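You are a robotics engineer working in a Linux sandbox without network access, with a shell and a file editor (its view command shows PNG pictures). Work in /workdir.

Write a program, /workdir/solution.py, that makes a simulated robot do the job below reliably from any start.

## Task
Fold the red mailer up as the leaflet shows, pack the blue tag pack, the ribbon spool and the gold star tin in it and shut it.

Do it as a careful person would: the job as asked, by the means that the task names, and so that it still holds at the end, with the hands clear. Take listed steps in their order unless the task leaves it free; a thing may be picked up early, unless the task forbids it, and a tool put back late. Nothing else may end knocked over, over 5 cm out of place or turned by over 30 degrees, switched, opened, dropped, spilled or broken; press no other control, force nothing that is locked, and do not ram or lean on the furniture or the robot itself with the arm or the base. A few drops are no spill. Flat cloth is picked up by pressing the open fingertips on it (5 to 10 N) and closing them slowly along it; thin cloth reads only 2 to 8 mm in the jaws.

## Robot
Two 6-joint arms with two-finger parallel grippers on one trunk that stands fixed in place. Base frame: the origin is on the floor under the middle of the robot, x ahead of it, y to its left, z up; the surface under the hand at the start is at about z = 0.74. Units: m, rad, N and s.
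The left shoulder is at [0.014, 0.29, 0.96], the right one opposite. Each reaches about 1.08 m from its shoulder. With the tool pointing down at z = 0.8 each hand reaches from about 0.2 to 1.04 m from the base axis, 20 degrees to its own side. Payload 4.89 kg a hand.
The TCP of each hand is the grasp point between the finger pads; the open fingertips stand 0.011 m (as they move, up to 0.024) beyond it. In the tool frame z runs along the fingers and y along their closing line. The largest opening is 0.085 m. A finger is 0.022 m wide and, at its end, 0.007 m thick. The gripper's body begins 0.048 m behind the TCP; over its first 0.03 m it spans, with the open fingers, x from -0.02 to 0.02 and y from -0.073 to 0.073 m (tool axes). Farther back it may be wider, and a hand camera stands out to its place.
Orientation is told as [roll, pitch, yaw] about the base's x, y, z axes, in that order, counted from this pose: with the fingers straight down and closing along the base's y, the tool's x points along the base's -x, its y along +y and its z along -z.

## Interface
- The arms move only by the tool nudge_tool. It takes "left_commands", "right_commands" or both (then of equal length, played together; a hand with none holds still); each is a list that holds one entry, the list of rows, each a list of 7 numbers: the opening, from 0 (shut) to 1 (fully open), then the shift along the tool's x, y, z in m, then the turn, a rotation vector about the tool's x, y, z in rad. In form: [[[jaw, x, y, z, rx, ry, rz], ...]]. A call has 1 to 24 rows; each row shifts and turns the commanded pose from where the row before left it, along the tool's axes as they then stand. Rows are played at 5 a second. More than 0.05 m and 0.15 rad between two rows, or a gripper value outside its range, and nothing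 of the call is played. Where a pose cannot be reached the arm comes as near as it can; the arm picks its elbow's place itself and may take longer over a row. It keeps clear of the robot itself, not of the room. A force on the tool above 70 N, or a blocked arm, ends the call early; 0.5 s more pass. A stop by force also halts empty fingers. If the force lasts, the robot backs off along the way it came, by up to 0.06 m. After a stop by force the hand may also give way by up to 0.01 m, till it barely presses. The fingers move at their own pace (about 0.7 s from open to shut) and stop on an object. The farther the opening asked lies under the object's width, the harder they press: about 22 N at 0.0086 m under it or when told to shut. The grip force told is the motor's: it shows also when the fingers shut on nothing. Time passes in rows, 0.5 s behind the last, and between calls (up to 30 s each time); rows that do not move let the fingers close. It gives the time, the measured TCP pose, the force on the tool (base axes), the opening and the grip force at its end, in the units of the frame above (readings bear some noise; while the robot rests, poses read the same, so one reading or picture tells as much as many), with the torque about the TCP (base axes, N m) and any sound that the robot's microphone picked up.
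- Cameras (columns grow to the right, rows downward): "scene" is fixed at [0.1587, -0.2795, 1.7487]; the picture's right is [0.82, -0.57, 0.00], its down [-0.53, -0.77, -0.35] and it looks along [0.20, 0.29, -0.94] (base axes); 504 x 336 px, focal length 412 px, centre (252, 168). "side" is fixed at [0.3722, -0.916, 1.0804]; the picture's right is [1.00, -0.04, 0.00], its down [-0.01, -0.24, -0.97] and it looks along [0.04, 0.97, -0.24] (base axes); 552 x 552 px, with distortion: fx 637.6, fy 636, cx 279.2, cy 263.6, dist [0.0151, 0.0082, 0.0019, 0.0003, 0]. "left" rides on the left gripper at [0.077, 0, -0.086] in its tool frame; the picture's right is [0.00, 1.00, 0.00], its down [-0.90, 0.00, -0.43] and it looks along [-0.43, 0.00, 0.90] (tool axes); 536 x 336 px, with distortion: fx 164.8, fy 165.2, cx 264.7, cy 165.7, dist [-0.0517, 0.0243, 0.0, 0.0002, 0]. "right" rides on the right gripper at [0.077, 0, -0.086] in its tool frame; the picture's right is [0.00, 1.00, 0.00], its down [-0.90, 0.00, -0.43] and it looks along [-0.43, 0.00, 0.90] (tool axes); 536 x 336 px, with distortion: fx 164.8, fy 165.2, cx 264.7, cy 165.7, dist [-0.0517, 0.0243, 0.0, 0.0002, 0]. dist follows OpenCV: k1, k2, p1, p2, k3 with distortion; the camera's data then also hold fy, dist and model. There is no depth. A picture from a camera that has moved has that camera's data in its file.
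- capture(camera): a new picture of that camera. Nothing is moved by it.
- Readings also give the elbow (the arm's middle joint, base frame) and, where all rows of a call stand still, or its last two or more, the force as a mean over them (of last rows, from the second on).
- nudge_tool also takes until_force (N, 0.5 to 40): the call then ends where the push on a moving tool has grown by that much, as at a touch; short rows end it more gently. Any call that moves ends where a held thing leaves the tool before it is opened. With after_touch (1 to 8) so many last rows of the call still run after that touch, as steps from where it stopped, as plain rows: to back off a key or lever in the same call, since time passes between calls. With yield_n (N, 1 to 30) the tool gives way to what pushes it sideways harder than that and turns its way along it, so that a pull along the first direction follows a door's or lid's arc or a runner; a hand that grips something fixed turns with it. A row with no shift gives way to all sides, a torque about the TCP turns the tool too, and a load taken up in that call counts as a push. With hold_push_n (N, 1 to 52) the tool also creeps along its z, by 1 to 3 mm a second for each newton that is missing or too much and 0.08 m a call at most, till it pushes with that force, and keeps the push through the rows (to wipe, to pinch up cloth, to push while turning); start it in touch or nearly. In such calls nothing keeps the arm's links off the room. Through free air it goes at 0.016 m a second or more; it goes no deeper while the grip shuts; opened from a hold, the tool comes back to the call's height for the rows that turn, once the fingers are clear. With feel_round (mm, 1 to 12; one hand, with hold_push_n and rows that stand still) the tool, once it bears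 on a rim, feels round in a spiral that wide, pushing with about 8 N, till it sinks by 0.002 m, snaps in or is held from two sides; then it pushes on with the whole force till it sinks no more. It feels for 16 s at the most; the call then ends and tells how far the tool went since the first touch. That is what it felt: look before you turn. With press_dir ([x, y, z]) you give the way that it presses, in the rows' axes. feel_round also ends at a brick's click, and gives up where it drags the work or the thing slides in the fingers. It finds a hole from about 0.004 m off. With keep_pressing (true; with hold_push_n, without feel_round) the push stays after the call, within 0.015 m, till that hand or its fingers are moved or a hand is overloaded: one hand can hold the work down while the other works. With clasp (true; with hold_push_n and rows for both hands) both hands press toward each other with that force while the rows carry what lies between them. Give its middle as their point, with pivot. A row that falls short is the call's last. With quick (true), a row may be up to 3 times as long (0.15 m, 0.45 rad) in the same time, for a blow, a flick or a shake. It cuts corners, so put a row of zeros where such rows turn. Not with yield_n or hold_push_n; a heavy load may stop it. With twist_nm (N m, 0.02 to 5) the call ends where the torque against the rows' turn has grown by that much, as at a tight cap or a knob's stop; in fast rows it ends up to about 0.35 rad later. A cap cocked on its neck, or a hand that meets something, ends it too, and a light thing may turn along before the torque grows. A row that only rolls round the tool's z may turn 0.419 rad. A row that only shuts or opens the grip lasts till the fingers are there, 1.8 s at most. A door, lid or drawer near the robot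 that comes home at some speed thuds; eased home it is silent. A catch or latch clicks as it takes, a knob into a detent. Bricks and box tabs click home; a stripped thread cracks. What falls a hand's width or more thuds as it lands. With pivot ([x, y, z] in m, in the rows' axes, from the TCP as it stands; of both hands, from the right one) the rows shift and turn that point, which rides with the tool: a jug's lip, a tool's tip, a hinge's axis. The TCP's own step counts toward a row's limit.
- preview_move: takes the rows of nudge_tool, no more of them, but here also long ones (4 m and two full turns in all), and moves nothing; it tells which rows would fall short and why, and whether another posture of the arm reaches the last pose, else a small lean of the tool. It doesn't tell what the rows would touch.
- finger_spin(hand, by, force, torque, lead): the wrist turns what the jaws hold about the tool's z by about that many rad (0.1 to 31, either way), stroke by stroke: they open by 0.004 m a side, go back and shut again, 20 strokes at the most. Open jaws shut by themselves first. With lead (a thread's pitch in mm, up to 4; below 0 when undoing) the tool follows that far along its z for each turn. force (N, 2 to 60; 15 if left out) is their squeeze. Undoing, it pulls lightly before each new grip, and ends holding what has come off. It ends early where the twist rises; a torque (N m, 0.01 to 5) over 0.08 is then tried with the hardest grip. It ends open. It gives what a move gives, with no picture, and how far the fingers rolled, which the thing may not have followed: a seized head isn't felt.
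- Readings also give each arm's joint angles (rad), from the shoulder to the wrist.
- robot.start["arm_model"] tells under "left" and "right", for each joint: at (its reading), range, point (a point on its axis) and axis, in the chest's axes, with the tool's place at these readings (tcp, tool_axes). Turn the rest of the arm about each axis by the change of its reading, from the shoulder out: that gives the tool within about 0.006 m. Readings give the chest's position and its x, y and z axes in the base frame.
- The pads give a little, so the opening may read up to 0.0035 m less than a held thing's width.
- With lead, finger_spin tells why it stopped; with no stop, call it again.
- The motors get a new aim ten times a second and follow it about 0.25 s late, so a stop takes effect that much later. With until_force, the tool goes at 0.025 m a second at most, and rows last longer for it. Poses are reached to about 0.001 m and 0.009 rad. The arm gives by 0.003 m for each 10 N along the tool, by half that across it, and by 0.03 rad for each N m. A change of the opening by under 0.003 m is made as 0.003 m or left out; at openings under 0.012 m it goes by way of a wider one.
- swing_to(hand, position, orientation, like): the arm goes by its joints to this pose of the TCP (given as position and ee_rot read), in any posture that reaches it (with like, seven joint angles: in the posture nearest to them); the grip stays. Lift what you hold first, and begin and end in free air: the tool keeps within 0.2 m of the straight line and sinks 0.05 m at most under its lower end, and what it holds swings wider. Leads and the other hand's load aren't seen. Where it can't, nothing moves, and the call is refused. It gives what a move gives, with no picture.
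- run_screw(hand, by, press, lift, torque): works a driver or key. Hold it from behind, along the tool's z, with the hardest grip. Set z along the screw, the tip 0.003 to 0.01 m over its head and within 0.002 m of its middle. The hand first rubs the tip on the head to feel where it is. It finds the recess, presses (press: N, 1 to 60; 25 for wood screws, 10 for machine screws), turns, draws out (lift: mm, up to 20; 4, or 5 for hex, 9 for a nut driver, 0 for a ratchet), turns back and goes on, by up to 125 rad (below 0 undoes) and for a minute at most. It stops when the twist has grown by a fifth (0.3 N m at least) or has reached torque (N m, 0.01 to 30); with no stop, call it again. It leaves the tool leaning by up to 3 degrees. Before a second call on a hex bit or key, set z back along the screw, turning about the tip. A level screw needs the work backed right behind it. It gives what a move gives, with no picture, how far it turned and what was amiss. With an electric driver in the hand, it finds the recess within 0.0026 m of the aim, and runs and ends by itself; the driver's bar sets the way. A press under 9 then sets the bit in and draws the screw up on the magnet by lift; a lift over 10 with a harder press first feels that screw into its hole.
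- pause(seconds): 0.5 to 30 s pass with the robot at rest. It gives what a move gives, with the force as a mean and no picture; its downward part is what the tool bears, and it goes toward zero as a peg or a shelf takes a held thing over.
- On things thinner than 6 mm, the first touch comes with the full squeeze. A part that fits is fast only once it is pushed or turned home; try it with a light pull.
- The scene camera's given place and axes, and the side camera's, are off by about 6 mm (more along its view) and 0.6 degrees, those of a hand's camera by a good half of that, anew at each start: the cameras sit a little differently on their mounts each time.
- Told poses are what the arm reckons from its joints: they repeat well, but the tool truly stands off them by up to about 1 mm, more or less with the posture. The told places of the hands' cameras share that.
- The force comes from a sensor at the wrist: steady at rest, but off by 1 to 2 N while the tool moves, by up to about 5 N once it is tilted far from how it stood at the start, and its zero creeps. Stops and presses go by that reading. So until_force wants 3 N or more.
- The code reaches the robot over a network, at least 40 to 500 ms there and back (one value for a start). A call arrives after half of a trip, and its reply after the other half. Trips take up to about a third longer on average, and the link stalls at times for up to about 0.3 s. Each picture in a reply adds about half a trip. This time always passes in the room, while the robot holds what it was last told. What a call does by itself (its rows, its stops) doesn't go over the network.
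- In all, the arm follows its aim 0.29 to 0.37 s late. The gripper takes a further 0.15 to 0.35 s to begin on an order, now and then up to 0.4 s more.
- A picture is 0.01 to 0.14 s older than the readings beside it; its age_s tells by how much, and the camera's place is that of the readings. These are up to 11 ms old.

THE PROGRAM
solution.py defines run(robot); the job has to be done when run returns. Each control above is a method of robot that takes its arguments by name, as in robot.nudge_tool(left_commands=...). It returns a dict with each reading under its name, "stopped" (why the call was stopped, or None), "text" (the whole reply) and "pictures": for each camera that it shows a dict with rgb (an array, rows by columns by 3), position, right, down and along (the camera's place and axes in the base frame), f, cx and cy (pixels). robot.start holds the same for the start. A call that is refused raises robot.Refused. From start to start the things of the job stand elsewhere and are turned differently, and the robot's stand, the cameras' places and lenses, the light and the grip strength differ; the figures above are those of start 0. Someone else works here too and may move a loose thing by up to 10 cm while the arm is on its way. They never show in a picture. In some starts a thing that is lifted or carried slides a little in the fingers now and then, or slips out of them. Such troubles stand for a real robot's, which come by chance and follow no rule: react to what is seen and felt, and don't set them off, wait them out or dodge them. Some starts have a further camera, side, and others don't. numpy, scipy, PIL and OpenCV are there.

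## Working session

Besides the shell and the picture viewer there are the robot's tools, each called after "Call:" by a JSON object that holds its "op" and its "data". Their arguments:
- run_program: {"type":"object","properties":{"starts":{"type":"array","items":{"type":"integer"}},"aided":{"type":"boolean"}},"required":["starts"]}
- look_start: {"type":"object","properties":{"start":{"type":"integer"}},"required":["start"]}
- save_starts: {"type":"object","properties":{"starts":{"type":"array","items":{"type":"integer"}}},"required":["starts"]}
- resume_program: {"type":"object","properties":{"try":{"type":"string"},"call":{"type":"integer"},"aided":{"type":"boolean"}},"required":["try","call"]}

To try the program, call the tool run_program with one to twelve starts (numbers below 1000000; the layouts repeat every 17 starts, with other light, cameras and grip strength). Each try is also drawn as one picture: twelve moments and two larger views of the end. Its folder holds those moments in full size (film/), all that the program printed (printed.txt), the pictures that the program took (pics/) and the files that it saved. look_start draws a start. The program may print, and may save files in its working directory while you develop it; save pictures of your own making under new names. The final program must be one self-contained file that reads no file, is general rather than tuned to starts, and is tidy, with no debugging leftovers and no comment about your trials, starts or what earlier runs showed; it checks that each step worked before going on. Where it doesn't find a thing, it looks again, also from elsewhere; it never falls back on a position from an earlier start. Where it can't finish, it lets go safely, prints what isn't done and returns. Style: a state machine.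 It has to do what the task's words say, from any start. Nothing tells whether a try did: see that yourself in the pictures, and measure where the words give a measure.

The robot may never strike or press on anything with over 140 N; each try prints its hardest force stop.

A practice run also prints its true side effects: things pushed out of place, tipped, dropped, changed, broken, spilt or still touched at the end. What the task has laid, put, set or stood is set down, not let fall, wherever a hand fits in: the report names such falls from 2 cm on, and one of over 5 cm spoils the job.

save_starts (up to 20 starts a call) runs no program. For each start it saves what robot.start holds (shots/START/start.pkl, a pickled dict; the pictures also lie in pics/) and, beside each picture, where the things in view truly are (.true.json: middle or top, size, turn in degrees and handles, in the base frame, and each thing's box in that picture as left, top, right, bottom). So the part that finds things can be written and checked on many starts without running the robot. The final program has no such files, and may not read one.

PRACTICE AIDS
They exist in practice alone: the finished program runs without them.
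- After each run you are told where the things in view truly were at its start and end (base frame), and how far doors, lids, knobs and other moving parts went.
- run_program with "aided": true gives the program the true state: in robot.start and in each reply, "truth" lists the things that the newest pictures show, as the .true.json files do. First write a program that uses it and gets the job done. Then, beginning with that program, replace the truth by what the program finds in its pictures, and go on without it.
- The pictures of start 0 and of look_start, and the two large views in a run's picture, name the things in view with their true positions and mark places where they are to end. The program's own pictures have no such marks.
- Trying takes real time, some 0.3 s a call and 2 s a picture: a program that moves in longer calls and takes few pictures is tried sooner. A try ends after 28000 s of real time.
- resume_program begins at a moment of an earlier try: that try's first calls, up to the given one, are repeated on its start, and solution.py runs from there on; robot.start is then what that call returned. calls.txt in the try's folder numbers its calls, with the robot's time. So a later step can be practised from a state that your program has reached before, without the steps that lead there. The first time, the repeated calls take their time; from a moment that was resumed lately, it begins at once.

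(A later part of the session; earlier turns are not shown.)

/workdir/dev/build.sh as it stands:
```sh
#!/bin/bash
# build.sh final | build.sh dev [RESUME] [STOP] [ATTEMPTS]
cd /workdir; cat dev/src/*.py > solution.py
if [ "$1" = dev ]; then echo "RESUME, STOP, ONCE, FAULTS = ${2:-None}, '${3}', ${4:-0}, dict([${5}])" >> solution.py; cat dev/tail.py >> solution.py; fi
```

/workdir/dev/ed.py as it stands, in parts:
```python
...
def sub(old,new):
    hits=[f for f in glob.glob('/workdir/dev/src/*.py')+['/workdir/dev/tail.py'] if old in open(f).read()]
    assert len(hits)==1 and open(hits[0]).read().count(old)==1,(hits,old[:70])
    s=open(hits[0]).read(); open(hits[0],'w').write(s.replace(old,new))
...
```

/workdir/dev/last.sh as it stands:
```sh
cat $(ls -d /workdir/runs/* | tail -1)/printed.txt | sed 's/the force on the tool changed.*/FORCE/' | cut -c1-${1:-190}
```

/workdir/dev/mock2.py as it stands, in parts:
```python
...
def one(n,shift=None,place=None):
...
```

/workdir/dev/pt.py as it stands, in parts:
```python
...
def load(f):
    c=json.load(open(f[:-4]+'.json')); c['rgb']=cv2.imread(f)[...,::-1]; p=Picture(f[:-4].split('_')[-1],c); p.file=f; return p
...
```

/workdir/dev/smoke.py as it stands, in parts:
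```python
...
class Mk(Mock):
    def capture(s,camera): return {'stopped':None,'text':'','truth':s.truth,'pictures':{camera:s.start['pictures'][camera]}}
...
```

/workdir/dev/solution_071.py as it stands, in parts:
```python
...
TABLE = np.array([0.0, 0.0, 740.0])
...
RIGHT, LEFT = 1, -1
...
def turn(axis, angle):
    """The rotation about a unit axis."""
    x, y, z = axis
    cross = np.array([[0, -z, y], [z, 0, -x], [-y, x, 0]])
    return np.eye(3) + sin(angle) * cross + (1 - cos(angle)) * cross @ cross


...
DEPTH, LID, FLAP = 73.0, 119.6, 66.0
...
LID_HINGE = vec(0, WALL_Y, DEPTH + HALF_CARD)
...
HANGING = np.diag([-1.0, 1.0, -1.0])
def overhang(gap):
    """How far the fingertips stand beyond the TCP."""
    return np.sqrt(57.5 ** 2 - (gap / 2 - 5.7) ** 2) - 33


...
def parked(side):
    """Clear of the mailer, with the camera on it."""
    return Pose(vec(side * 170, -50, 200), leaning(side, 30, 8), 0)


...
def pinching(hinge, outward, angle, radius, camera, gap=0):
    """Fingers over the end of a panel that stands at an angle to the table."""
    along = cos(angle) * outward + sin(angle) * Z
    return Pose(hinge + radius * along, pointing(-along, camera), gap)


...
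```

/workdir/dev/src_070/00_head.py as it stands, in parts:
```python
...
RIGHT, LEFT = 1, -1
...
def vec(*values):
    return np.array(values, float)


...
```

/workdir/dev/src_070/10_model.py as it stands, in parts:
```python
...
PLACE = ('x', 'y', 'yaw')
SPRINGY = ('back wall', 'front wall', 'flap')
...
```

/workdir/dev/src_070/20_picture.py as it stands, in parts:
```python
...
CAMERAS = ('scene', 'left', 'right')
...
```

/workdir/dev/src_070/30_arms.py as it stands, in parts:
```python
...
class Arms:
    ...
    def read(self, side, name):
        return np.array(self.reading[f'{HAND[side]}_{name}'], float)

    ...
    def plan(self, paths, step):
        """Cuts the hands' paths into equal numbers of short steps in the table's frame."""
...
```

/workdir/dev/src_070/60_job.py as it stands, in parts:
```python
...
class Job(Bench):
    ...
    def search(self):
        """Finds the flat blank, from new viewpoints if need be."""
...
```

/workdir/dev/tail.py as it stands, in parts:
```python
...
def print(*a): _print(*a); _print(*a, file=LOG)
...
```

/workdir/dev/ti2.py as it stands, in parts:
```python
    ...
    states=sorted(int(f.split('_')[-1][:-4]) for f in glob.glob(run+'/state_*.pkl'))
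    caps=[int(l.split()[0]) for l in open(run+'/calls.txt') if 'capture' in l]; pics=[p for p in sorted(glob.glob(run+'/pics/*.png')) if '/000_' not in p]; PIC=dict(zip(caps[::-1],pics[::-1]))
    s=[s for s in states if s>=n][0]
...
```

View /workdir/runs/071_start339/film.png

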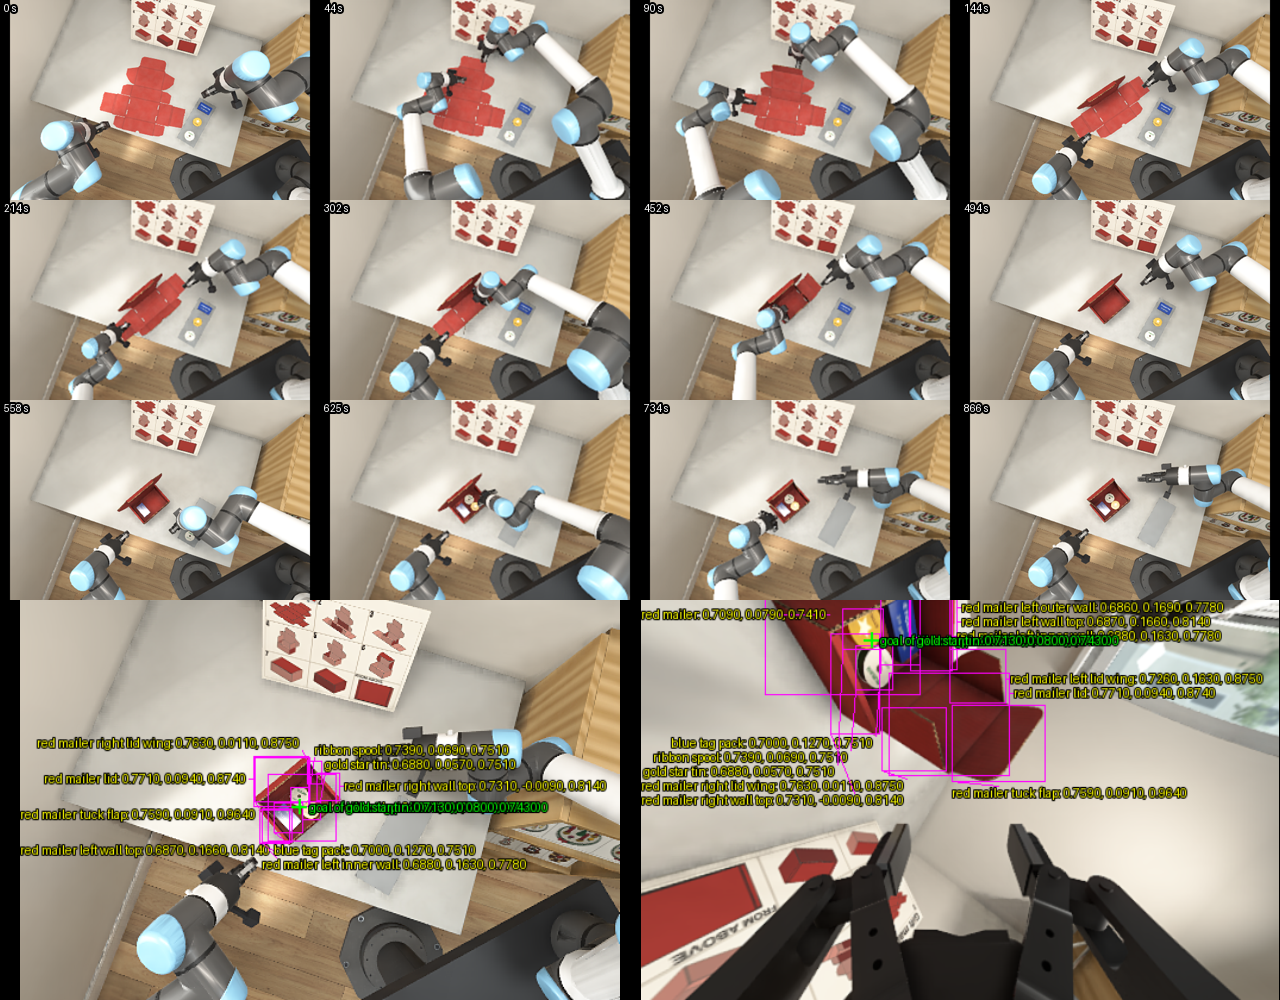

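```bash
cd /workdir && grep -n -A9 "^def parked\|^def pinching\|^def bending_flap" dev/src/40_paths.py | cut -d- -f2- | cut -c1-110; ls dev; sed -n 338,362p runs/071_start339/calls.txt | tr '\n' ';'
```

```text
6:def parked(side):
    """Clear of the mailer, with the camera on it."""
    return Pose(vec(side * 170, -50, 200), leaning(side, 30, 8), 0)


def surveying(side):
    """Unlike views of the blank, ending with the parked one."""
    return (Pose(vec(side * 160, -30, 230), leaning(side, 28, 0, side * X), 0),
            Pose(vec(side * 170, -40, 150), leaning(side, 10), 0), parked(side))

-
37:def pinching(hinge, outward, angle, radius, camera, gap=0):
    """Fingers over the end of a panel that stands at an angle to the table."""
    along = cos(angle) * outward + sin(angle) * Z
    return Pose(hinge + radius * along, pointing(-along, camera), gap)


def carrying_lid(edge, angle):
    """The flap pinched, with the back wall and the lid raised in one line."""
    ridge = vec(edge.hinge[0], WALL_Y, HALF_CARD) + 193.6 * vec(0, cos(angle), sin(angle))
    pose = pinching(ridge, Y, 90 - edge.TILT + 0.35 * angle, 44, X)
-
112:def bending_flap(side, lid, flap):
    front = on_flap(lid, flap, np.interp(flap, (50, 107), (54, 42)),
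                    HALF_CARD + 7 * max(0, cos(flap)))
    return straddling_lid(side, front + 54 * vec(cos(lid), sin(lid)), front)


def lowering_lid(side, lid, flap, behind, radius):
    """One finger lowers the lid, the other keeps the flap turned in."""
    return straddling_lid(side, on_lid(lid, LID - behind, -HALF_CARD), on_flap(lid, flap, radius))

build.sh
ds.py
e1.py
e10.py
e11.py
e12.py
e13.py
e14.py
e15.py
e16.py
e17.py
e18.py
e19.py
e2.py
e20.py
e21.py
e3.py
e4.py
e5.py
e6.py
e7.py
e8.py
e9.py
ed.py
ev_fit.py
ev_goods.py
kin.py
last.sh
lib0.py
lib1.py
m.py
mock.py
mock2.py
mock3.py
ortho.py
prim.py
pt.py
smoke.py
solution_071.py
src
src_046
src_048
src_056
src_060
src_066
src_069
src_070
src_ctx6
sum.py
tables.pkl
tail.py
ti.py
ti2.py
338 691.1 s nudge_tool;339 692.4 s nudge_tool;340 694.1 s nudge_tool;341 696.4 s nudge_tool;342 696.6 s capture;343 697.1 s capture;344 697.5 s capture;345 701.2 s nudge_tool;346 702.9 s nudge_tool;347 704.6 s nudge_tool;348 704.9 s capture;349 705.4 s capture;350 707.9 s nudge_tool;351 709.6 s nudge_tool;352 710.8 s nudge_tool;353 712.3 s nudge_tool;354 715.9 s nudge_tool;355 719.3 s nudge_tool;356 722.6 s nudge_tool;357 724.3 s nudge_tool;358 726.0 s nudge_tool;359 726.2 s capture;360 726.6 s capture;361 729.2 s nudge_tool;362 730.8 s nudge_tool;
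```

View /workdir/runs/071_start339/film/10_734s.png

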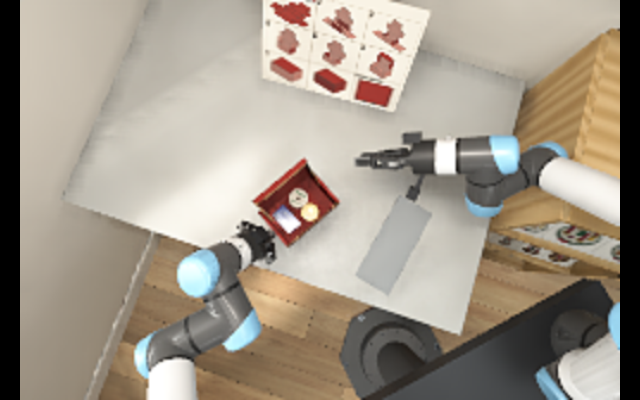

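```bash
cd /workdir; cat dev/kin.py | cut -c1-200; cat dev/mock.py | cut -c1-220; wc dev/mock2.py dev/mock3.py; head -c 1500 dev/mock3.py
```

```text
import numpy as np, pickle
from scipy.spatial.transform import Rotation as Rot
def rod(a,t):
    K=np.array([[0,-a[2],a[1]],[a[2],0,-a[0]],[-a[1],a[0],0]]); return np.eye(3)+np.sin(t)*K+(1-np.cos(t))*K@K
class Arm:
    def __init__(s,start,h):
        m=start['arm_model'][h]; k=[0,1,3,4,5,6]; s.c=np.array(start['chest position'])
        s.q0=np.array(m['at'])[k]; s.lim=np.array(m['range'])[k]; s.P=np.array(m['point'])[k]+s.c
        s.A=np.array(m['axis'])[k]; s.A/=np.linalg.norm(s.A,axis=1)[:,None]; s.t=np.array(m['tcp'])+s.c; s.R=np.array(m['tool_axes']).T
    def fk(s,q):
        R=np.eye(3);o=np.zeros(3);P=[];A=[]
        for i in range(6):
            p=R@s.P[i]+o;a=R@s.A[i];P.append(p);A.append(a)
            r=rod(a,q[i]-s.q0[i]);R=r@R;o=r@(o-p)+p
        return R@s.t+o,R@s.R,np.array(P),np.array(A)
    def ik(s,p,R,q,n=30):
        q=q.copy()
        for _ in range(n):
            t,Rc,P,A=s.fk(q); e=np.r_[p-t,0.3*Rot.from_matrix(R@Rc.T).as_rotvec()]
            if np.abs(e).max()<2e-4: break
            J=np.r_[np.cross(A,t-P).T,0.3*A.T]
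            d=J.T@np.linalg.solve(J@J.T+2e-4*np.eye(6),e); d*=min(1,0.4/np.abs(d).max())
            q=np.clip(q+d,s.lim[:,0],s.lim[:,1])
        return q,np.abs(e).max()
    def caps(s,q,j=0):
        t,R,P,A=s.fk(q); z=R[:,2];x=R[:,0];y=R[:,1]
        S,E,W1,W2=P[1],P[2],P[3],P[4]; C=t-0.242*z; a=S-P[0]; a[2]=0; a/=np.linalg.norm(a)
        u=E+0.131*a-S;u/=np.linalg.norm(u); f=W1-E;f/=np.linalg.norm(f); w=C-W2;w/=np.linalg.norm(w); Z=np.array([0,0,1.])
        hw=0.045+0.011*j
        return {'sh':(P[0]-.25*Z,P[0]+.02*Z,.06),'uh':(S-.1*a,S+.02*a,.06),'ua':(S,S+.4*u,.05),'eh':(E+.02*a,E+.14*a,.055),'fa':(E+.01*f,E+.39*f,.038),
         'w1':(W1-.02*a,W1+.12*a,.04),'w2':(W2-.01*w,W2+.11*w,.04),'w3':(C-.02*z,C+.13*z,.04),'lk':(t-.062*z-hw*y,t-.062*z+hw*y,.02),
         'fa1':(t-.062*z-hw*y,t+.015*z-.045*j*y,.012),'fa2':(t-.062*z+hw*y,t+.015*z+.045*j*y,.012),'cam':(t-.1*z-.04*x,t-.1*z+.082*x,.02)}
def segd(a,b,c,d):
    """all pairs distances between segments a-b (n) and c-d (m)"""
    u=(b-a)[:,None];v=(d-c)[None];w=a[:,None]-c[None]
    A=(u*u).sum(-1);B=(u*v).sum(-1);C=(v*v).sum(-1);Dd=(u*w).sum(-1);E=(v*w).sum(-1)
    s=np.clip((B*E-C*Dd)/np.maximum(A*C-B*B,1e-12),0,1);t=np.clip((B*s+E)/C,0,1);s=np.clip((B*t-Dd)/A,0,1)
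    return np.linalg.norm(w+s[...,None]*u-t[...,None]*v,axis=-1)
def gap(c1,c2,k1=None,k2=None):
    k1=k1 or list(c1);k2=k2 or list(c2); f=lambda c,k,i:np.array([c[n][i] for n in k])
    d=segd(f(c1,k1,0),f(c1,k1,1),f(c2,k2,0),f(c2,k2,1))-f(c1,k1,2)[:,None]-f(c2,k2,2)[None]
    i,j=np.unravel_index(d.argmin(),d.shape); return d[i,j]*1000,k1[i]+'-'+k2[j]
def selfgap(c): return min(gap(c,c,['w1','w2','w3','lk','cam'],['sh','uh','ua']),gap(c,c,['fa'],['sh','uh']),gap(c,c,['lk','cam'],['fa','w1']))
import sys,os,json,glob,io,contextlib; sys.path.insert(0,'/workdir/dev')
from kin import *
R0=np.diag([-1.,1.,-1.])
TABLES=[(200,-530,0),(250,-478,0),(205,-430,0),(250,-520,0),(195,-430,0),(300,-530,0),(300,-528,0),(275,-480,0),(340,-480,0),(300,-480,0),(240,-530,0),(260,-540,0),(210,-480,0),(340,-425,0),(310,-378,0),(280,-370,0),(180
ROOM=float(os.environ.get('ROOM',30))
def roomgap(c,table):
    A=rod(np.array([0,0,1.]),np.radians(table[2])); out={}
    for k in('eh','fa','w1','w2','w3','cam','lk'):
        P=(np.linspace(c[k][0],c[k][1],7)*1000-(table[0],table[1],0))@A; r=c[k][2]*1000+5
        for n,d in(('wall',1215-P[:,1].max()),('back',815-P[:,0].max()),('cabinet',np.hypot(np.hypot(np.maximum(280-P[:,0],0),np.maximum(P[:,1]+15,0)),np.maximum(P[:,2]-1030,0)).min())):
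            out[n]=min(out.get(n,(999,)),(d-r,k))
    return out
class Mock:
    class Refused(Exception): pass
    mock=True
    def __init__(s,n):
        st=pickle.load(open(f'/workdir/shots/{n}/start.pkl','rb')); s.A={h:Arm(st,h) for h in('left','right')}
        s.q={h:a.q0.copy() for h,a in s.A.items()}; s.p={h:np.array(st[h+'_position']) for h in s.A}
        s.R={h:Rot.from_euler('xyz',st[h+'_ee_rot']).as_matrix()@R0 for h in s.A}; s.j={h:1 for h in s.A}
        d={}
        for f in glob.glob(f'/workdir/shots/{n}/pics/*.true.json'):
            for t in json.load(open(f))['things']: d[t['name']]=t
        s.truth=list(d.values()); s.d=d; st['truth']=s.truth; s.start=st; s.n=0; s.t=0; s.log=[]; s.tag=''; s.table=TABLES[n]
    def read(s):
        L={'time':round(s.t,1),'stopped':None,'text':'','truth':s.truth}
        for h in s.A:
            L.update({h+'_position':s.p[h],h+'_ee_rot':Rot.from_matrix(s.R[h]@R0).as_euler('xyz'),h+'_contact_force':np.zeros(3),h+'_torque':np.zeros(3),h+'_grip_width':s.j[h]*0.085,h+'_grasp_force':0,h+'_joint angles':n
        return L
    def nudge_tool(s,left_commands=None,right_commands=None,**kw):
        s.n+=1; C={h:c[0] for h,c in(('left',left_commands),('right',right_commands)) if c}; w={}
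        for k in range(len(next(iter(C.values())))):
            s.t+=0.2
            for h,rows in C.items():
                r=np.array(rows[k]); assert np.linalg.norm(r[1:4])<=0.0501 and np.linalg.norm(r[4:])<=(0.42 if np.abs(r[4:6]).max()<1e-3 else 0.1501),(s.n,r)
                s.p[h]=s.p[h]+s.R[h]@r[1:4]; s.R[h]=s.R[h]@Rot.from_rotvec(r[4:]).as_matrix(); s.j[h]=r[0]
                s.q[h],e=s.A[h].ik(s.p[h],s.R[h],s.q[h])
                if e>0.002: w['reach '+h]=min(w.get('reach '+h,(0,)),(-e*1000,'q='+str(np.round(s.q[h],1))))
                if abs(np.sin(s.q[h][4]))<0.25: w['sing '+h]=(abs(np.sin(s.q[h][4]))*100,'')
            c={h:s.A[h].caps(s.q[h],s.j[h]) for h in s.A}
            g=gap(c['left'],c['right'])
            if g[0]<15: w['arms']=min(w.get('arms',(99,)),g)
            for h in C:
                g=min(selfgap(c[h]),((2.74-s.q[h][2])*500,'elbow'))
                if g[0]<30: w['self '+h]=min(w.get('self '+h,(99,)),g)
                for k_,g in roomgap(c[h],s.table).items():
                    if g[0]<ROOM: w[k_]=min(w.get(k_,(999,)),g)
                g=min(((min(c[h][k][0][2],c[h][k][1][2])-c[h][k][2]-0.74)*1000,k) for k in('fa','w1','w2','w3','cam'))
                if g[0]<30: w['low '+h]=min(w.get('low '+h,(99,)),g)
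        if s.n==1: w.pop('cabinet',0)
        if 'pack' in s.tag: w={k:v for k,v in w.items() if v[1]!='elbow'}
        if w: s.log.append(f"#{s.n}{s.tag} "+'; '.join(f'{k} {v[0]:.0f} {v[1]}' for k,v in w.items()))
        s.t+=0.7; L=s.read()
        if kw.get('until_force')==3: L['stopped']='as much as was asked'
        return L
    def capture(s,camera): s.n+=1; return {'stopped':None,'text':'','truth':s.truth,'pictures':{}}
    def pause(s,seconds): s.n+=1; s.t+=seconds; return s.read()
if __name__=='__main__':
    os.makedirs('/tmp/mock',exist_ok=True); os.chdir('/tmp/mock'); G={}; exec(open('/workdir/solution.py').read(),G)
    for n in (map(int,sys.argv[1:]) if len(sys.argv)>1 else range(17)):
        m=Mock(n)
        with contextlib.redirect_stdout(io.StringIO()): G['run'](m)
        print(n,f'calls {m.n} t {m.t:.0f}',' | '.join(m.log[:6]),f'(+{len(m.log)-6})' if len(m.log)>6 else '')
  47  230 3060 dev/mock2.py
  12   62  697 dev/mock3.py
  59  292 3757 total
# mock with goods shifted: which hand picks, setbacks, room
import sys; sys.argv=sys.argv[:1]+sys.argv[1:]
src=open('/workdir/dev/mock2.py').read().split("if __name__")[0]; exec(src)
_p=Job.pick
def pk(s,g): r=_p(s,g); s.arms.robot.log+=[f'{g.colour} by LEFT']*(r==LEFT); return r
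Job.pick=pk
from multiprocessing import Pool
def f(a):
    o=io.StringIO()
    with contextlib.redirect_stdout(o): print(a[1],end=' '); one(a[0],vec(*a[1]))
    return ''.join(l+'\n' for l in o.getvalue().split('\n') if l and not re.search('touch_table|fold_|raise_|set_wall|roll_|bend_|shut_',l))
with Pool(2) as p: print(''.join(p.map(f,[(int(n),s) for n in sys.argv[1:] for s in ((-60,-80),(60,-80))],1)),end='')
```

```bash
cd /workdir && cut -c1-230 dev/mock2.py; md5sum solution.py; grep -o "TABLES=.*" dev/mock.py | tail -c 60
```

```text
# offline reach / arm-arm check of the state machine with perception replaced by truth
import sys; sys.path.insert(0,'/workdir/dev')
from mock import *
import mock as M_
exec(open('/workdir/dev/pt.py').read().split('np.set_print')[0].replace('[0-2]*','*'))
exec('np.set_print'+open('/workdir/dev/pt.py').read().split('np.set_print')[1])
def expect(c,t): pass
class Mk(Mock):
    def nudge_tool(s,**kw):
        fr=sys._getframe(1); tag=[]
        while fr:
            if isinstance(fr.f_locals.get('self'),Bench) and fr.f_code.co_name not in('run','step'): tag.append(f'{fr.f_code.co_name}:{fr.f_lineno}')
            fr=fr.f_back
        s.tag=' '+'<'.join(tag[:1]+tag[1:][-1:]); return super().nudge_tool(**kw)
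    def preview_move(s,**kw):
        h=list(kw)[0].split('_')[0]; p,R,q=s.p[h],s.R[h],s.q[h]; o='left' if h=='right' else 'right'; co=s.A[o].caps(s.q[o],s.j[o])
        for r in kw[h+'_commands'][0]:
            r=np.array(r); p=p+R@r[1:4]; R=R@Rot.from_rotvec(r[4:]).as_matrix(); q,e=s.A[h].ik(p,R,q); c=s.A[h].caps(q,r[0])
            if e>.002 or q[2]>2.74 or selfgap(c)[0]<10 or gap(c,co)[0]<0: return {'text':'would fall short'}
        return {'text':''}
class MJ(Job):
    def spot_goods(s,p): s.goods={g.name:s.eyes.find_good(p,g)[0] for g in GOODS.values()}; return GOODS
    def find_packed(s,side,g): s.arms.glide(side, [Pose(vec(0, -20, 135), leaning(side, 0), OPEN)]); return (-47 if s.attempt else -16),4,0
    def pictures(s,cameras=('scene','left','right')): return [None]*len(cameras)
    def look(s,folds=None,cameras=0): s.adopt(dict(s.shape,**{k:v[1] for k,v in (folds or {}).items()}))
def one(n,shift=None,place=None):
    m=Mk(n); j=MJ(m); j.arms.picture=lambda c:None; e=j.eyes; d=m.d
    P=[load(f'/workdir/shots/{n}/pics/000_{c}.png') for c in('scene','left','right')]
    c=d['red mailer']; sh=flat_blank(c['centre'][0]*1e3,c['centre'][1]*1e3,c['yaw'])
    foot=lambda g:vec(*(vec(*d[g.name]['centre'][:2])*1e3+(shift if shift is not None and j.shape['front wall'] else 0)),8)
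    e.find_table=lambda p:(turn(Z,TABLES[n][2])[:2,:2],vec(*TABLES[n][:2]))
    room=e.find_route(P,sh,e.find_table(P),[vec(*d[g]['centre'])*1e3 for g in GOODS],j.arms.shoulder(LEFT)) if place is None else place
    e.find_blank=lambda *a:sh; e.agreement=lambda *a:1; e.refine=lambda *a,**k:(sh,{'x':0}); e.find_route=lambda *a:list(room)
    e.find_good=lambda p,g,*a:(foot(g),1); e.fit_good=lambda p,g,*a:(foot(g),d[g.name]['yaw']+90)
    out=io.StringIO()
    with contextlib.redirect_stdout(out): j.run()
    print(n,room[-1],f'calls {m.n} t {m.t:.0f}',[l for l in out.getvalue().split('\n') if 'setback' in l or 'Not done' in l][:2] or '')
    for l in m.log[:N]: print('    ',l)
    if len(m.log)>N: print('     +',len(m.log)-N)
N=int(os.environ.get('N',6))
if __name__=='__main__':
    from multiprocessing import Pool
    def f(n):
        o=io.StringIO()
        with contextlib.redirect_stdout(o): one(n)
        return o.getvalue()
    with Pool(2) as p: print(''.join(p.map(f,list(map(int,sys.argv[1:])) or range(17),1)),end='')
dba021cf1d3b9f30fd2fdf95c5c8a6cb  solution.py
0,0),(340,-425,0),(310,-378,0),(280,-370,0),(180,-155,-45)]
```

```bash
cd /workdir && cat > dev/mock4.py <<'EOF'
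import sys
src=open('/workdir/dev/mock2.py').read().split("if __name__")[0]; exec(src)
one(16,place=[vec(715.6,156.2,-129),vec(709,79,-76)])
EOF
ROOM=75 N=60 python3 dev/mock4.py 2>&1 | cut -c1-120
```

```text
16 [709.  79. -76.] calls 274 t 655 
     #7 crease:961<raise_lid:1162 cabinet 51 eh
     #8 touch_table:949<raise_lid:1162 cabinet 44 eh
     #9 crease:969<raise_lid:1162 cabinet 46 eh
     #10 crease:972<raise_lid:1162 cabinet 55 eh
     #11 crease:975<raise_lid:1162 cabinet 56 eh
     #12 push_up:986<raise_lid:1163 cabinet 51 eh
     #43 follow_route:1213<slide:1193 cabinet 73 fa
     #76 fold_ears:1280 cabinet 36 eh
     #77 fold_ears:1283 cabinet 44 eh
     #80 fold_ears:1280 cabinet 33 fa
     #81 fold_ears:1283 cabinet 40 fa
     #168 approach:1423<pack:1365 cabinet 69 w1
     #169 pick:1505<pack:1365 cabinet 59 fa
     #170 pick:1506<pack:1365 cabinet 48 fa
     #171 pick:1512<pack:1365 cabinet 48 fa
     #172 close_on:1523<pack:1365 cabinet 49 fa
     #173 close_on:1523<pack:1365 cabinet 49 fa
     #174 close_on:1523<pack:1365 cabinet 49 fa
     #175 close_on:1523<pack:1365 cabinet 49 fa
     #176 close_on:1523<pack:1365 cabinet 49 fa
     #177 close_on:1523<pack:1365 cabinet 49 fa
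     #178 pick:1515<pack:1365 cabinet 53 fa
     #212 pick:1505<pack:1365 cabinet 65 fa
     #213 pick:1506<pack:1365 cabinet 56 fa
     #214 pick:1512<pack:1365 cabinet 57 fa
     #215 close_on:1523<pack:1365 cabinet 57 fa
     #216 close_on:1523<pack:1365 cabinet 57 fa
     #217 close_on:1523<pack:1365 cabinet 57 fa
     #218 close_on:1523<pack:1365 cabinet 57 fa
     #219 close_on:1523<pack:1365 cabinet 57 fa
     #220 close_on:1523<pack:1365 cabinet 57 fa
     #221 pick:1515<pack:1365 cabinet 60 fa
```

```bash
cd /workdir; cat > solution.py <<'EOF'
import numpy as np
def run(robot):
    s = robot.start
    for k, v in s.items():
        if k.startswith('right_') or k in ('time', 'stopped'):
            print(k, v)
    print(s.get('text', '')[:500])
    robot.capture(camera='scene')
    robot.capture(camera='right')
EOF
```

```text
(no output)
```

Call:
{"op": "resume_program", "data": {"try": "071_start339", "call": 350}}

```text
start 339: the program ran to its end; ended at 709 s after 2 calls; force stops 0; side effects: gift mailer left roll is still touched; picture: runs/072_start339/film.png
truly, at the start (base frame, m): red mailer middle [0.699, 0.136, 0.741], turned -129.0 degrees; blue tag pack middle [0.542, -0.188, 0.756], turned -148.0 degrees; red mailer inside top [0.702, 0.134, 0.743], turned -129.0 degrees; ribbon spool middle [0.446, -0.036, 0.756], turned -148.0 degrees; gold star tin middle [0.494, -0.112, 0.756], turned -148.0 degrees; red mailer left front ear middle [0.698, 0.288, 0.741], turned to -0.0 degrees (shut 90.0, open 0.0); red mailer front wall middle [0.623, 0.198, 0.741], turned to 0.0 degrees (shut 90.0, open 0.0); red mailer left outer wall middle [0.781, 0.237, 0.741], turned to 0.0 degrees (shut 90.0, open 0.0); red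 mailer left wall top middle [0.806, 0.268, 0.741], turned to 0.0 degrees (shut 90.0, open 0.0); red mailer left inner wall middle [0.83, 0.299, 0.741], turned to 0.0 degrees (shut 90.0, open 0.0); goods board middle [0.494, -0.112, 0.744], turned -148.0 degrees; red mailer right inner wall middle [0.567, -0.026, 0.741], turned to 0.0 degrees (shut 90.0, open 0.0); red mailer left back ear middle [0.848, 0.167, 0.741], turned to 0.0 degrees (shut 90.0, open 0.0); red mailer right wall top middle [0.592, 0.004, 0.741], turned to 0.0 degrees (shut 90.0, open 0.0); red mailer right back ear middle [0.7, -0.016, 0.741], turned to 0.0 degrees (shut 90.0, open 0.0); red mailer right front ear middle [0.55, 0.106, 0.741], turned to -0.0 degrees (shut 90.0, open 0.0)
truly, at the end (base frame, m): red mailer middle [0.703, 0.086, 0.741], turned -76.0 degrees; blue tag pack middle [0.695, 0.133, 0.751], turned 17.0 degrees; red mailer inside top [0.707, 0.087, 0.743], turned -76.0 degrees; ribbon spool middle [0.734, 0.075, 0.751], turned -147.0 degrees; gold star tin middle [0.683, 0.063, 0.751], turned -147.0 degrees; red mailer left wall top middle [0.681, 0.172, 0.814], turned to 92.5 degrees (shut 90.0, open 0.0); red mailer left outer wall middle [0.68, 0.176, 0.778], turned to 90.1 degrees (shut 90.0, open 0.0); red mailer left inner wall middle [0.682, 0.169, 0.778], turned to 86.9 degrees (shut 90.0, open 0.0); red mailer left front ear middle [0.648, 0.164, 0.777], turned to 89.7 degrees (shut 90.0, open 0.0); red mailer left lid wing middle [0.72, 0.17, 0.875], turned to 98.1 degrees (shut 90.0, open 0.0); red mailer left back ear middle [0.714, 0.181, 0.777], turned to 89.7 degrees (shut 90.0, open 0.0); red mailer front wall middle [0.643, 0.07, 0.778], turned to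 89.4 degrees (shut 90.0, open 0.0); red mailer lid middle [0.766, 0.102, 0.874], turned to -1.4 degrees (shut 90.0, open 0.0); red mailer back wall middle [0.763, 0.101, 0.778], turned to 89.3 degrees (shut 90.0, open 0.0); red mailer right lid wing middle [0.759, 0.019, 0.875], turned to 97.6 degrees (shut 90.0, open 0.0); red mailer tuck flap middle [0.755, 0.099, 0.964], turned to 26.6 degrees (shut 90.0, open 0.0)
truly, parts that move: red mailer left front ear turns from 90 (shut) to 0 (open) degrees: -0 at the start, -72.2 to 151.6 on the way, 89.7 at the end; red mailer front wall turns from 90 (shut) to 0 (open) degrees: 0 at the start, 0 to 160.9 on the way, 89.4 at the end; red mailer left outer wall turns from 90 (shut) to 0 (open) degrees: 0 at the start, -1.3 to 90.4 on the way, 90.1 at the end; red mailer left wall top turns from 90 (shut) to 0 (open) degrees: 0 at the start, -4.1 to 94.8 on the way, 92.5 at the end; red mailer left inner wall turns from 90 (shut) to 0 (open) degrees: 0 at the start, 0 to 128.4 on the way, 86.9 at the end; red mailer right inner wall turns from 90 (shut) to 0 (open) degrees: 0 at the start, 0 to 128.5 on the way, 86.8 at the end; red mailer left back ear turns from 90 (shut) to 0 (open) degrees: 0 at the start, -72.1 to 151.3 on the way, 89.7 at the end; red mailer right wall top turns from 90 (shut) to 0 (open) degrees: 0 at the start, -3.9 to 94.9 on the way, 92.6 at the end
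stopped stopped in row 8 (right hand): the arm was blocked; the commanded pose is now the measured one
time 707.9
right_position [0.7092, -0.0948, 0.985]
right_ee_rot [1.129, -0.407, -0.372]
right_contact_force [-1.1, 0.2, 5.7]
right_torque [-0.69, 0.39, -0.05]
right_grip_width 0.0325
right_grasp_force 0.1
right_joint angles [0.003, 0.581, 0.0, 1.913, 3.389, 0.679, 0.567]
right_elbow [0.2929, -0.4121, 1.3151]
time: 707.9
left_position: [0.6638, 0.1864, 0.8345]
left_ee_rot: [0.007, -0.443, -1.328]
left_contact_force: [-0.9, 1.6, 3.3]
left_torque: [-0.12, 0.08, -0.02]
left_grip_width: 0.0
left_grasp_force: 23.9
left_joint angles: [-0.002, 0.52, 0.0, 1.874, 2.515, 1.143, -1.302]
left_elbow: [0.2711, 0.413, 1.329]
right_position: [0.7092, -0.0948, 0.985]
right_ee_rot: [1.129, -0.407, -0.372]
right_contact_force: [-1.1, 0.2, 5.7]
right_torque: [-0.69, 0.39, -0.05]
right_grip_width: 0.0325
right_grasp_forc
```

```bash
cd /workdir && cp dev/solution_071.py solution.py && python3 - <<'EOF'
exec(open('/workdir/solution.py').read())
np.set_printoptions(precision=2,suppress=True)
A=turn(Z,-76); o=vec(703,86,0)
R=Rotation.from_euler('xyz',[1.129,-.407,-.372]).as_matrix()@HANGING
tip=(vec(709.2,-94.8,985)-TABLE+overhang(32)*R[:,2]-o)@A
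print('real tip',tip,'z',A.T@R[:,2],'x',A.T@R[:,0])
P=parked(RIGHT).axes
print('parked z',P[:,2],'x',P[:,0])
for start in (17,26,45,60,80,100,120,-30):
    O=pinching(LID_HINGE+vec(20,0,LID),Y,90+start,90,-X,60).axes
    tw=Rotation.from_matrix(P.T@O).as_rotvec(); n=int(np.ceil(np.linalg.norm(tw)/.141))
    M=P@Rotation.from_rotvec(tw*8/n).as_matrix()
    print(start,n,'row8 z',M[:,2],'x',M[:,0],'miss deg %.0f'%np.degrees(Rotation.from_matrix(M.T@A.T@R).magnitude()),'gap',60*8/n)
EOF
```

```text
real tip [161.85 -22.15 235.75] z [-0.64  0.66 -0.39] x [-0.53 -0.75 -0.4 ]
parked z [-0.5   0.12 -0.86] x [ 0.   -0.99 -0.14]
17 12 row8 z [-0.19  0.33 -0.92] x [-0.86 -0.5  -0.  ] miss deg 57 gap 40.0
26 12 row8 z [-0.22  0.43 -0.88] x [-0.87 -0.5  -0.03] miss deg 52 gap 40.0
45 12 row8 z [-0.27  0.61 -0.74] x [-0.87 -0.49 -0.09] miss deg 42 gap 40.0
60 12 row8 z [-0.31  0.73 -0.61] x [-0.86 -0.48 -0.14] miss deg 35 gap 40.0
80 13 row8 z [-0.4   0.8  -0.44] x [-0.82 -0.53 -0.22] miss deg 25 gap 36.92307692307692
100 14 row8 z [-0.49  0.82 -0.29] x [-0.77 -0.57 -0.3 ] miss deg 18 gap 34.285714285714285
120 15 row8 z [-0.58  0.8  -0.15] x [-0.71 -0.59 -0.39] miss deg 17 gap 32.0
-30 14 row8 z [-0.09 -0.14 -0.99] x [-0.76 -0.63  0.16] miss deg 77 gap 34.285714285714285
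```

```bash
cd /workdir; cat > dev/replay.py <<'EOF'
# replays a try's pictures through the current perception; motion is a stub
import sys,glob,json,io,contextlib
exec(''.join(open(f).read() for f in sorted(glob.glob('/workdir/dev/src/*.py'))))
np.set_printoptions(precision=1,suppress=True,linewidth=200)
def data(f):
    c=json.load(open(f[:-4]+'.json')); c['rgb']=cv2.imread(f)[...,::-1]; return c
class End(Exception): pass
_expect=expect
def expect(c,t):
    if not c and not re.search('finger|hand|bears|jams|slipped',t): print('      EXPECT',t); raise End
class R:
    Refused=End
    def __init__(s,run):
        import pickle
        n=int(run.split('start')[1]); s.start=pickle.load(open(f'/workdir/shots/{n%17}/start.pkl','rb'))
        s.start['pictures']={c:data(f'{run}/pics/000_{c}.png') for c in CAMERAS}
        s.pics=[p for p in sorted(glob.glob(run+'/pics/*.png')) if '/000_' not in p]; s.last=[]
    def capture(s,camera):
        if not s.pics or camera not in s.pics[0]: print('      out of step',camera,s.pics[:1]); raise End
        f=s.pics.pop(0); s.last.append(f); return {'pictures':{camera:data(f)}}
class A(Arms):
    def move_both(s,paths,step=40,laden=False,**o):
        for side,p in s.plan(paths,step).items(): s.aim[side]=p[-1]
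        s.clicks+=1; return o.get('until_force')==3
    def rebase(s,side):
        if s.aim[side].tip is None: super().rebase(side)
    def wait(s,t): pass
    def reaches(s,side,p): return s.robot.reach(side,p)
class J(Job):
    def adopt(s,shape):
        super().adopt(shape); r=s.arms.robot
        if r.last: print('   ',r.last[0].split('/')[-1][:3],''.join(f.split('_')[-1][0] for f in r.last),' '.join(f'{k}={shape[k]:.0f}' for k in (*PLACE,*SPRINGY)))
        r.hook(s); r.last=[]
def replay(run,hook=lambda j:None):
    r=R(run); r.hook=hook; j=J(r); j.arms=A(r)
    right='slide' in open(run+'/printed.txt').read()
    r.reach=lambda side,p: not(right and side==LEFT and not j.packing)
    try: j.run()
    except End: pass
    return j
if __name__=='__main__': replay('/workdir/runs/'+sys.argv[1])
EOF
grep -n "^SPRINGY" dev/src/*.py; time python3 dev/replay.py 071_start339 2>&1 | cut -c1-120 | head -90
```

```text
dev/src/10_model.py:68:SPRINGY = ('back wall', 'front wall', 'flap')
search
survey
    003 lrlrlrs x=699 y=137 yaw=-129 back wall=0 front wall=0 flap=0
raise lid
    019 slr x=699 y=136 yaw=-129 back wall=0 front wall=0 flap=0
    054 slr x=696 y=132 yaw=-127 back wall=52 front wall=0 flap=32
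set wall back wall
    069 slr x=696 y=133 yaw=-127 back wall=97 front wall=0 flap=32
slide
    074 slr x=696 y=132 yaw=-127 back wall=97 front wall=0 flap=33
    088 slr x=695 y=86 yaw=-82 back wall=88 front wall=0 flap=108
slide
    093 slr x=695 y=86 yaw=-82 back wall=88 front wall=0 flap=109
    105 slr x=691 y=81 yaw=-76 back wall=87 front wall=0 flap=113
raise front
    111 lr x=692 y=80 yaw=-76 back wall=86 front wall=0 flap=128
    125 slr x=696 y=82 yaw=-76 back wall=86 front wall=49 flap=127
set wall front wall
    134 lr x=695 y=83 yaw=-76 back wall=86 front wall=49 flap=131
    145 slr x=698 y=84 yaw=-75 back wall=86 front wall=93 flap=131
fold ears right
    153 lr x=699 y=83 yaw=-75 back wall=86 front wall=90 flap=123
    167 slr x=699 y=83 yaw=-75 back wall=85 front wall=87 flap=135
fold ears left
    175 lr x=698 y=83 yaw=-75 back wall=85 front wall=86 flap=132
    188 slr x=699 y=83 yaw=-75 back wall=86 front wall=86 flap=136
raise side left
    204 slr x=700 y=83 yaw=-75 back wall=86 front wall=86 flap=136
roll side left
    222 slr x=700 y=83 yaw=-75 back wall=88 front wall=87 flap=144
raise side right
    230 lr x=701 y=83 yaw=-75 back wall=88 front wall=88 flap=135
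    245 slr x=702 y=84 yaw=-75 back wall=89 front wall=86 flap=144
roll side right
    263 slr x=702 y=83 yaw=-75 back wall=90 front wall=86 flap=135
pack blue tag pack
    268 slr x=703 y=85 yaw=-76 back wall=89 front wall=88 flap=142
make room
make room
pack ribbon spool
    273 rsrrrrslr x=702 y=86 yaw=-76 back wall=89 front wall=88 flap=141
pack gold star tin
    306 rsrrslr x=703 y=86 yaw=-76 back wall=89 front wall=88 flap=141
fold wing left
    329 rsrrlr x=703 y=86 yaw=-75 back wall=89 front wall=88 flap=140
    362 slr x=703 y=87 yaw=-76 back wall=89 front wall=88 flap=141
fold wing right
    369 lr x=702 y=86 yaw=-76 back wall=89 front wall=89 flap=137
    381 slr x=703 y=86 yaw=-76 back wall=89 front wall=88 flap=119
bend flap
    387 lr x=703 y=86 yaw=-76 back wall=89 front wall=88 flap=119
      out of step scene ['/workdir/runs/071_start339/pics/398_left.png']
  setback: capture was refused: 
bend flap
    398 lr x=704 y=86 yaw=-76 back wall=89 front wall=88 flap=120
      out of step scene ['/workdir/runs/071_start339/pics/410_left.png']
  setback: capture was refused: 
bend flap
    410 lr x=705 y=85 yaw=-76 back wall=89 front wall=88 flap=119
      out of step scene ['/workdir/runs/071_start339/pics/421_left.png']
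  setback: capture was refused: 
bend flap
    421 lr x=706 y=84 yaw=-76 back wall=89 front wall=88 flap=119
      out of step scene ['/workdir/runs/071_start339/pics/433_left.png']
  setback: capture was refused: 
bend flap
    433 lr x=706 y=83 yaw=-76 back wall=89 front wall=88 flap=120
      out of step scene ['/workdir/runs/071_start339/pics/444_left.png']
  setback: capture was refused: 
bend flap
    444 lr x=707 y=82 yaw=-76 back wall=89 front wall=88 flap=119
      out of step scene ['/workdir/runs/071_start339/pics/456_left.png']
  setback: capture was refused: 
bend flap
    456 lr x=708 y=81 yaw=-76 back wall=89 front wall=88 flap=119
      out of step scene ['/workdir/runs/071_start339/pics/467_left.png']
  setback: capture was refused: 
bend flap
    467 lr x=708 y=80 yaw=-76 back wall=89 front wall=88 flap=119
      out of step scene []
  setback: capture was refused: 
Not done: "bend flap" and the steps after it.
real	0m27.762s
user	0m27.702s
sys	0m0.391s
```

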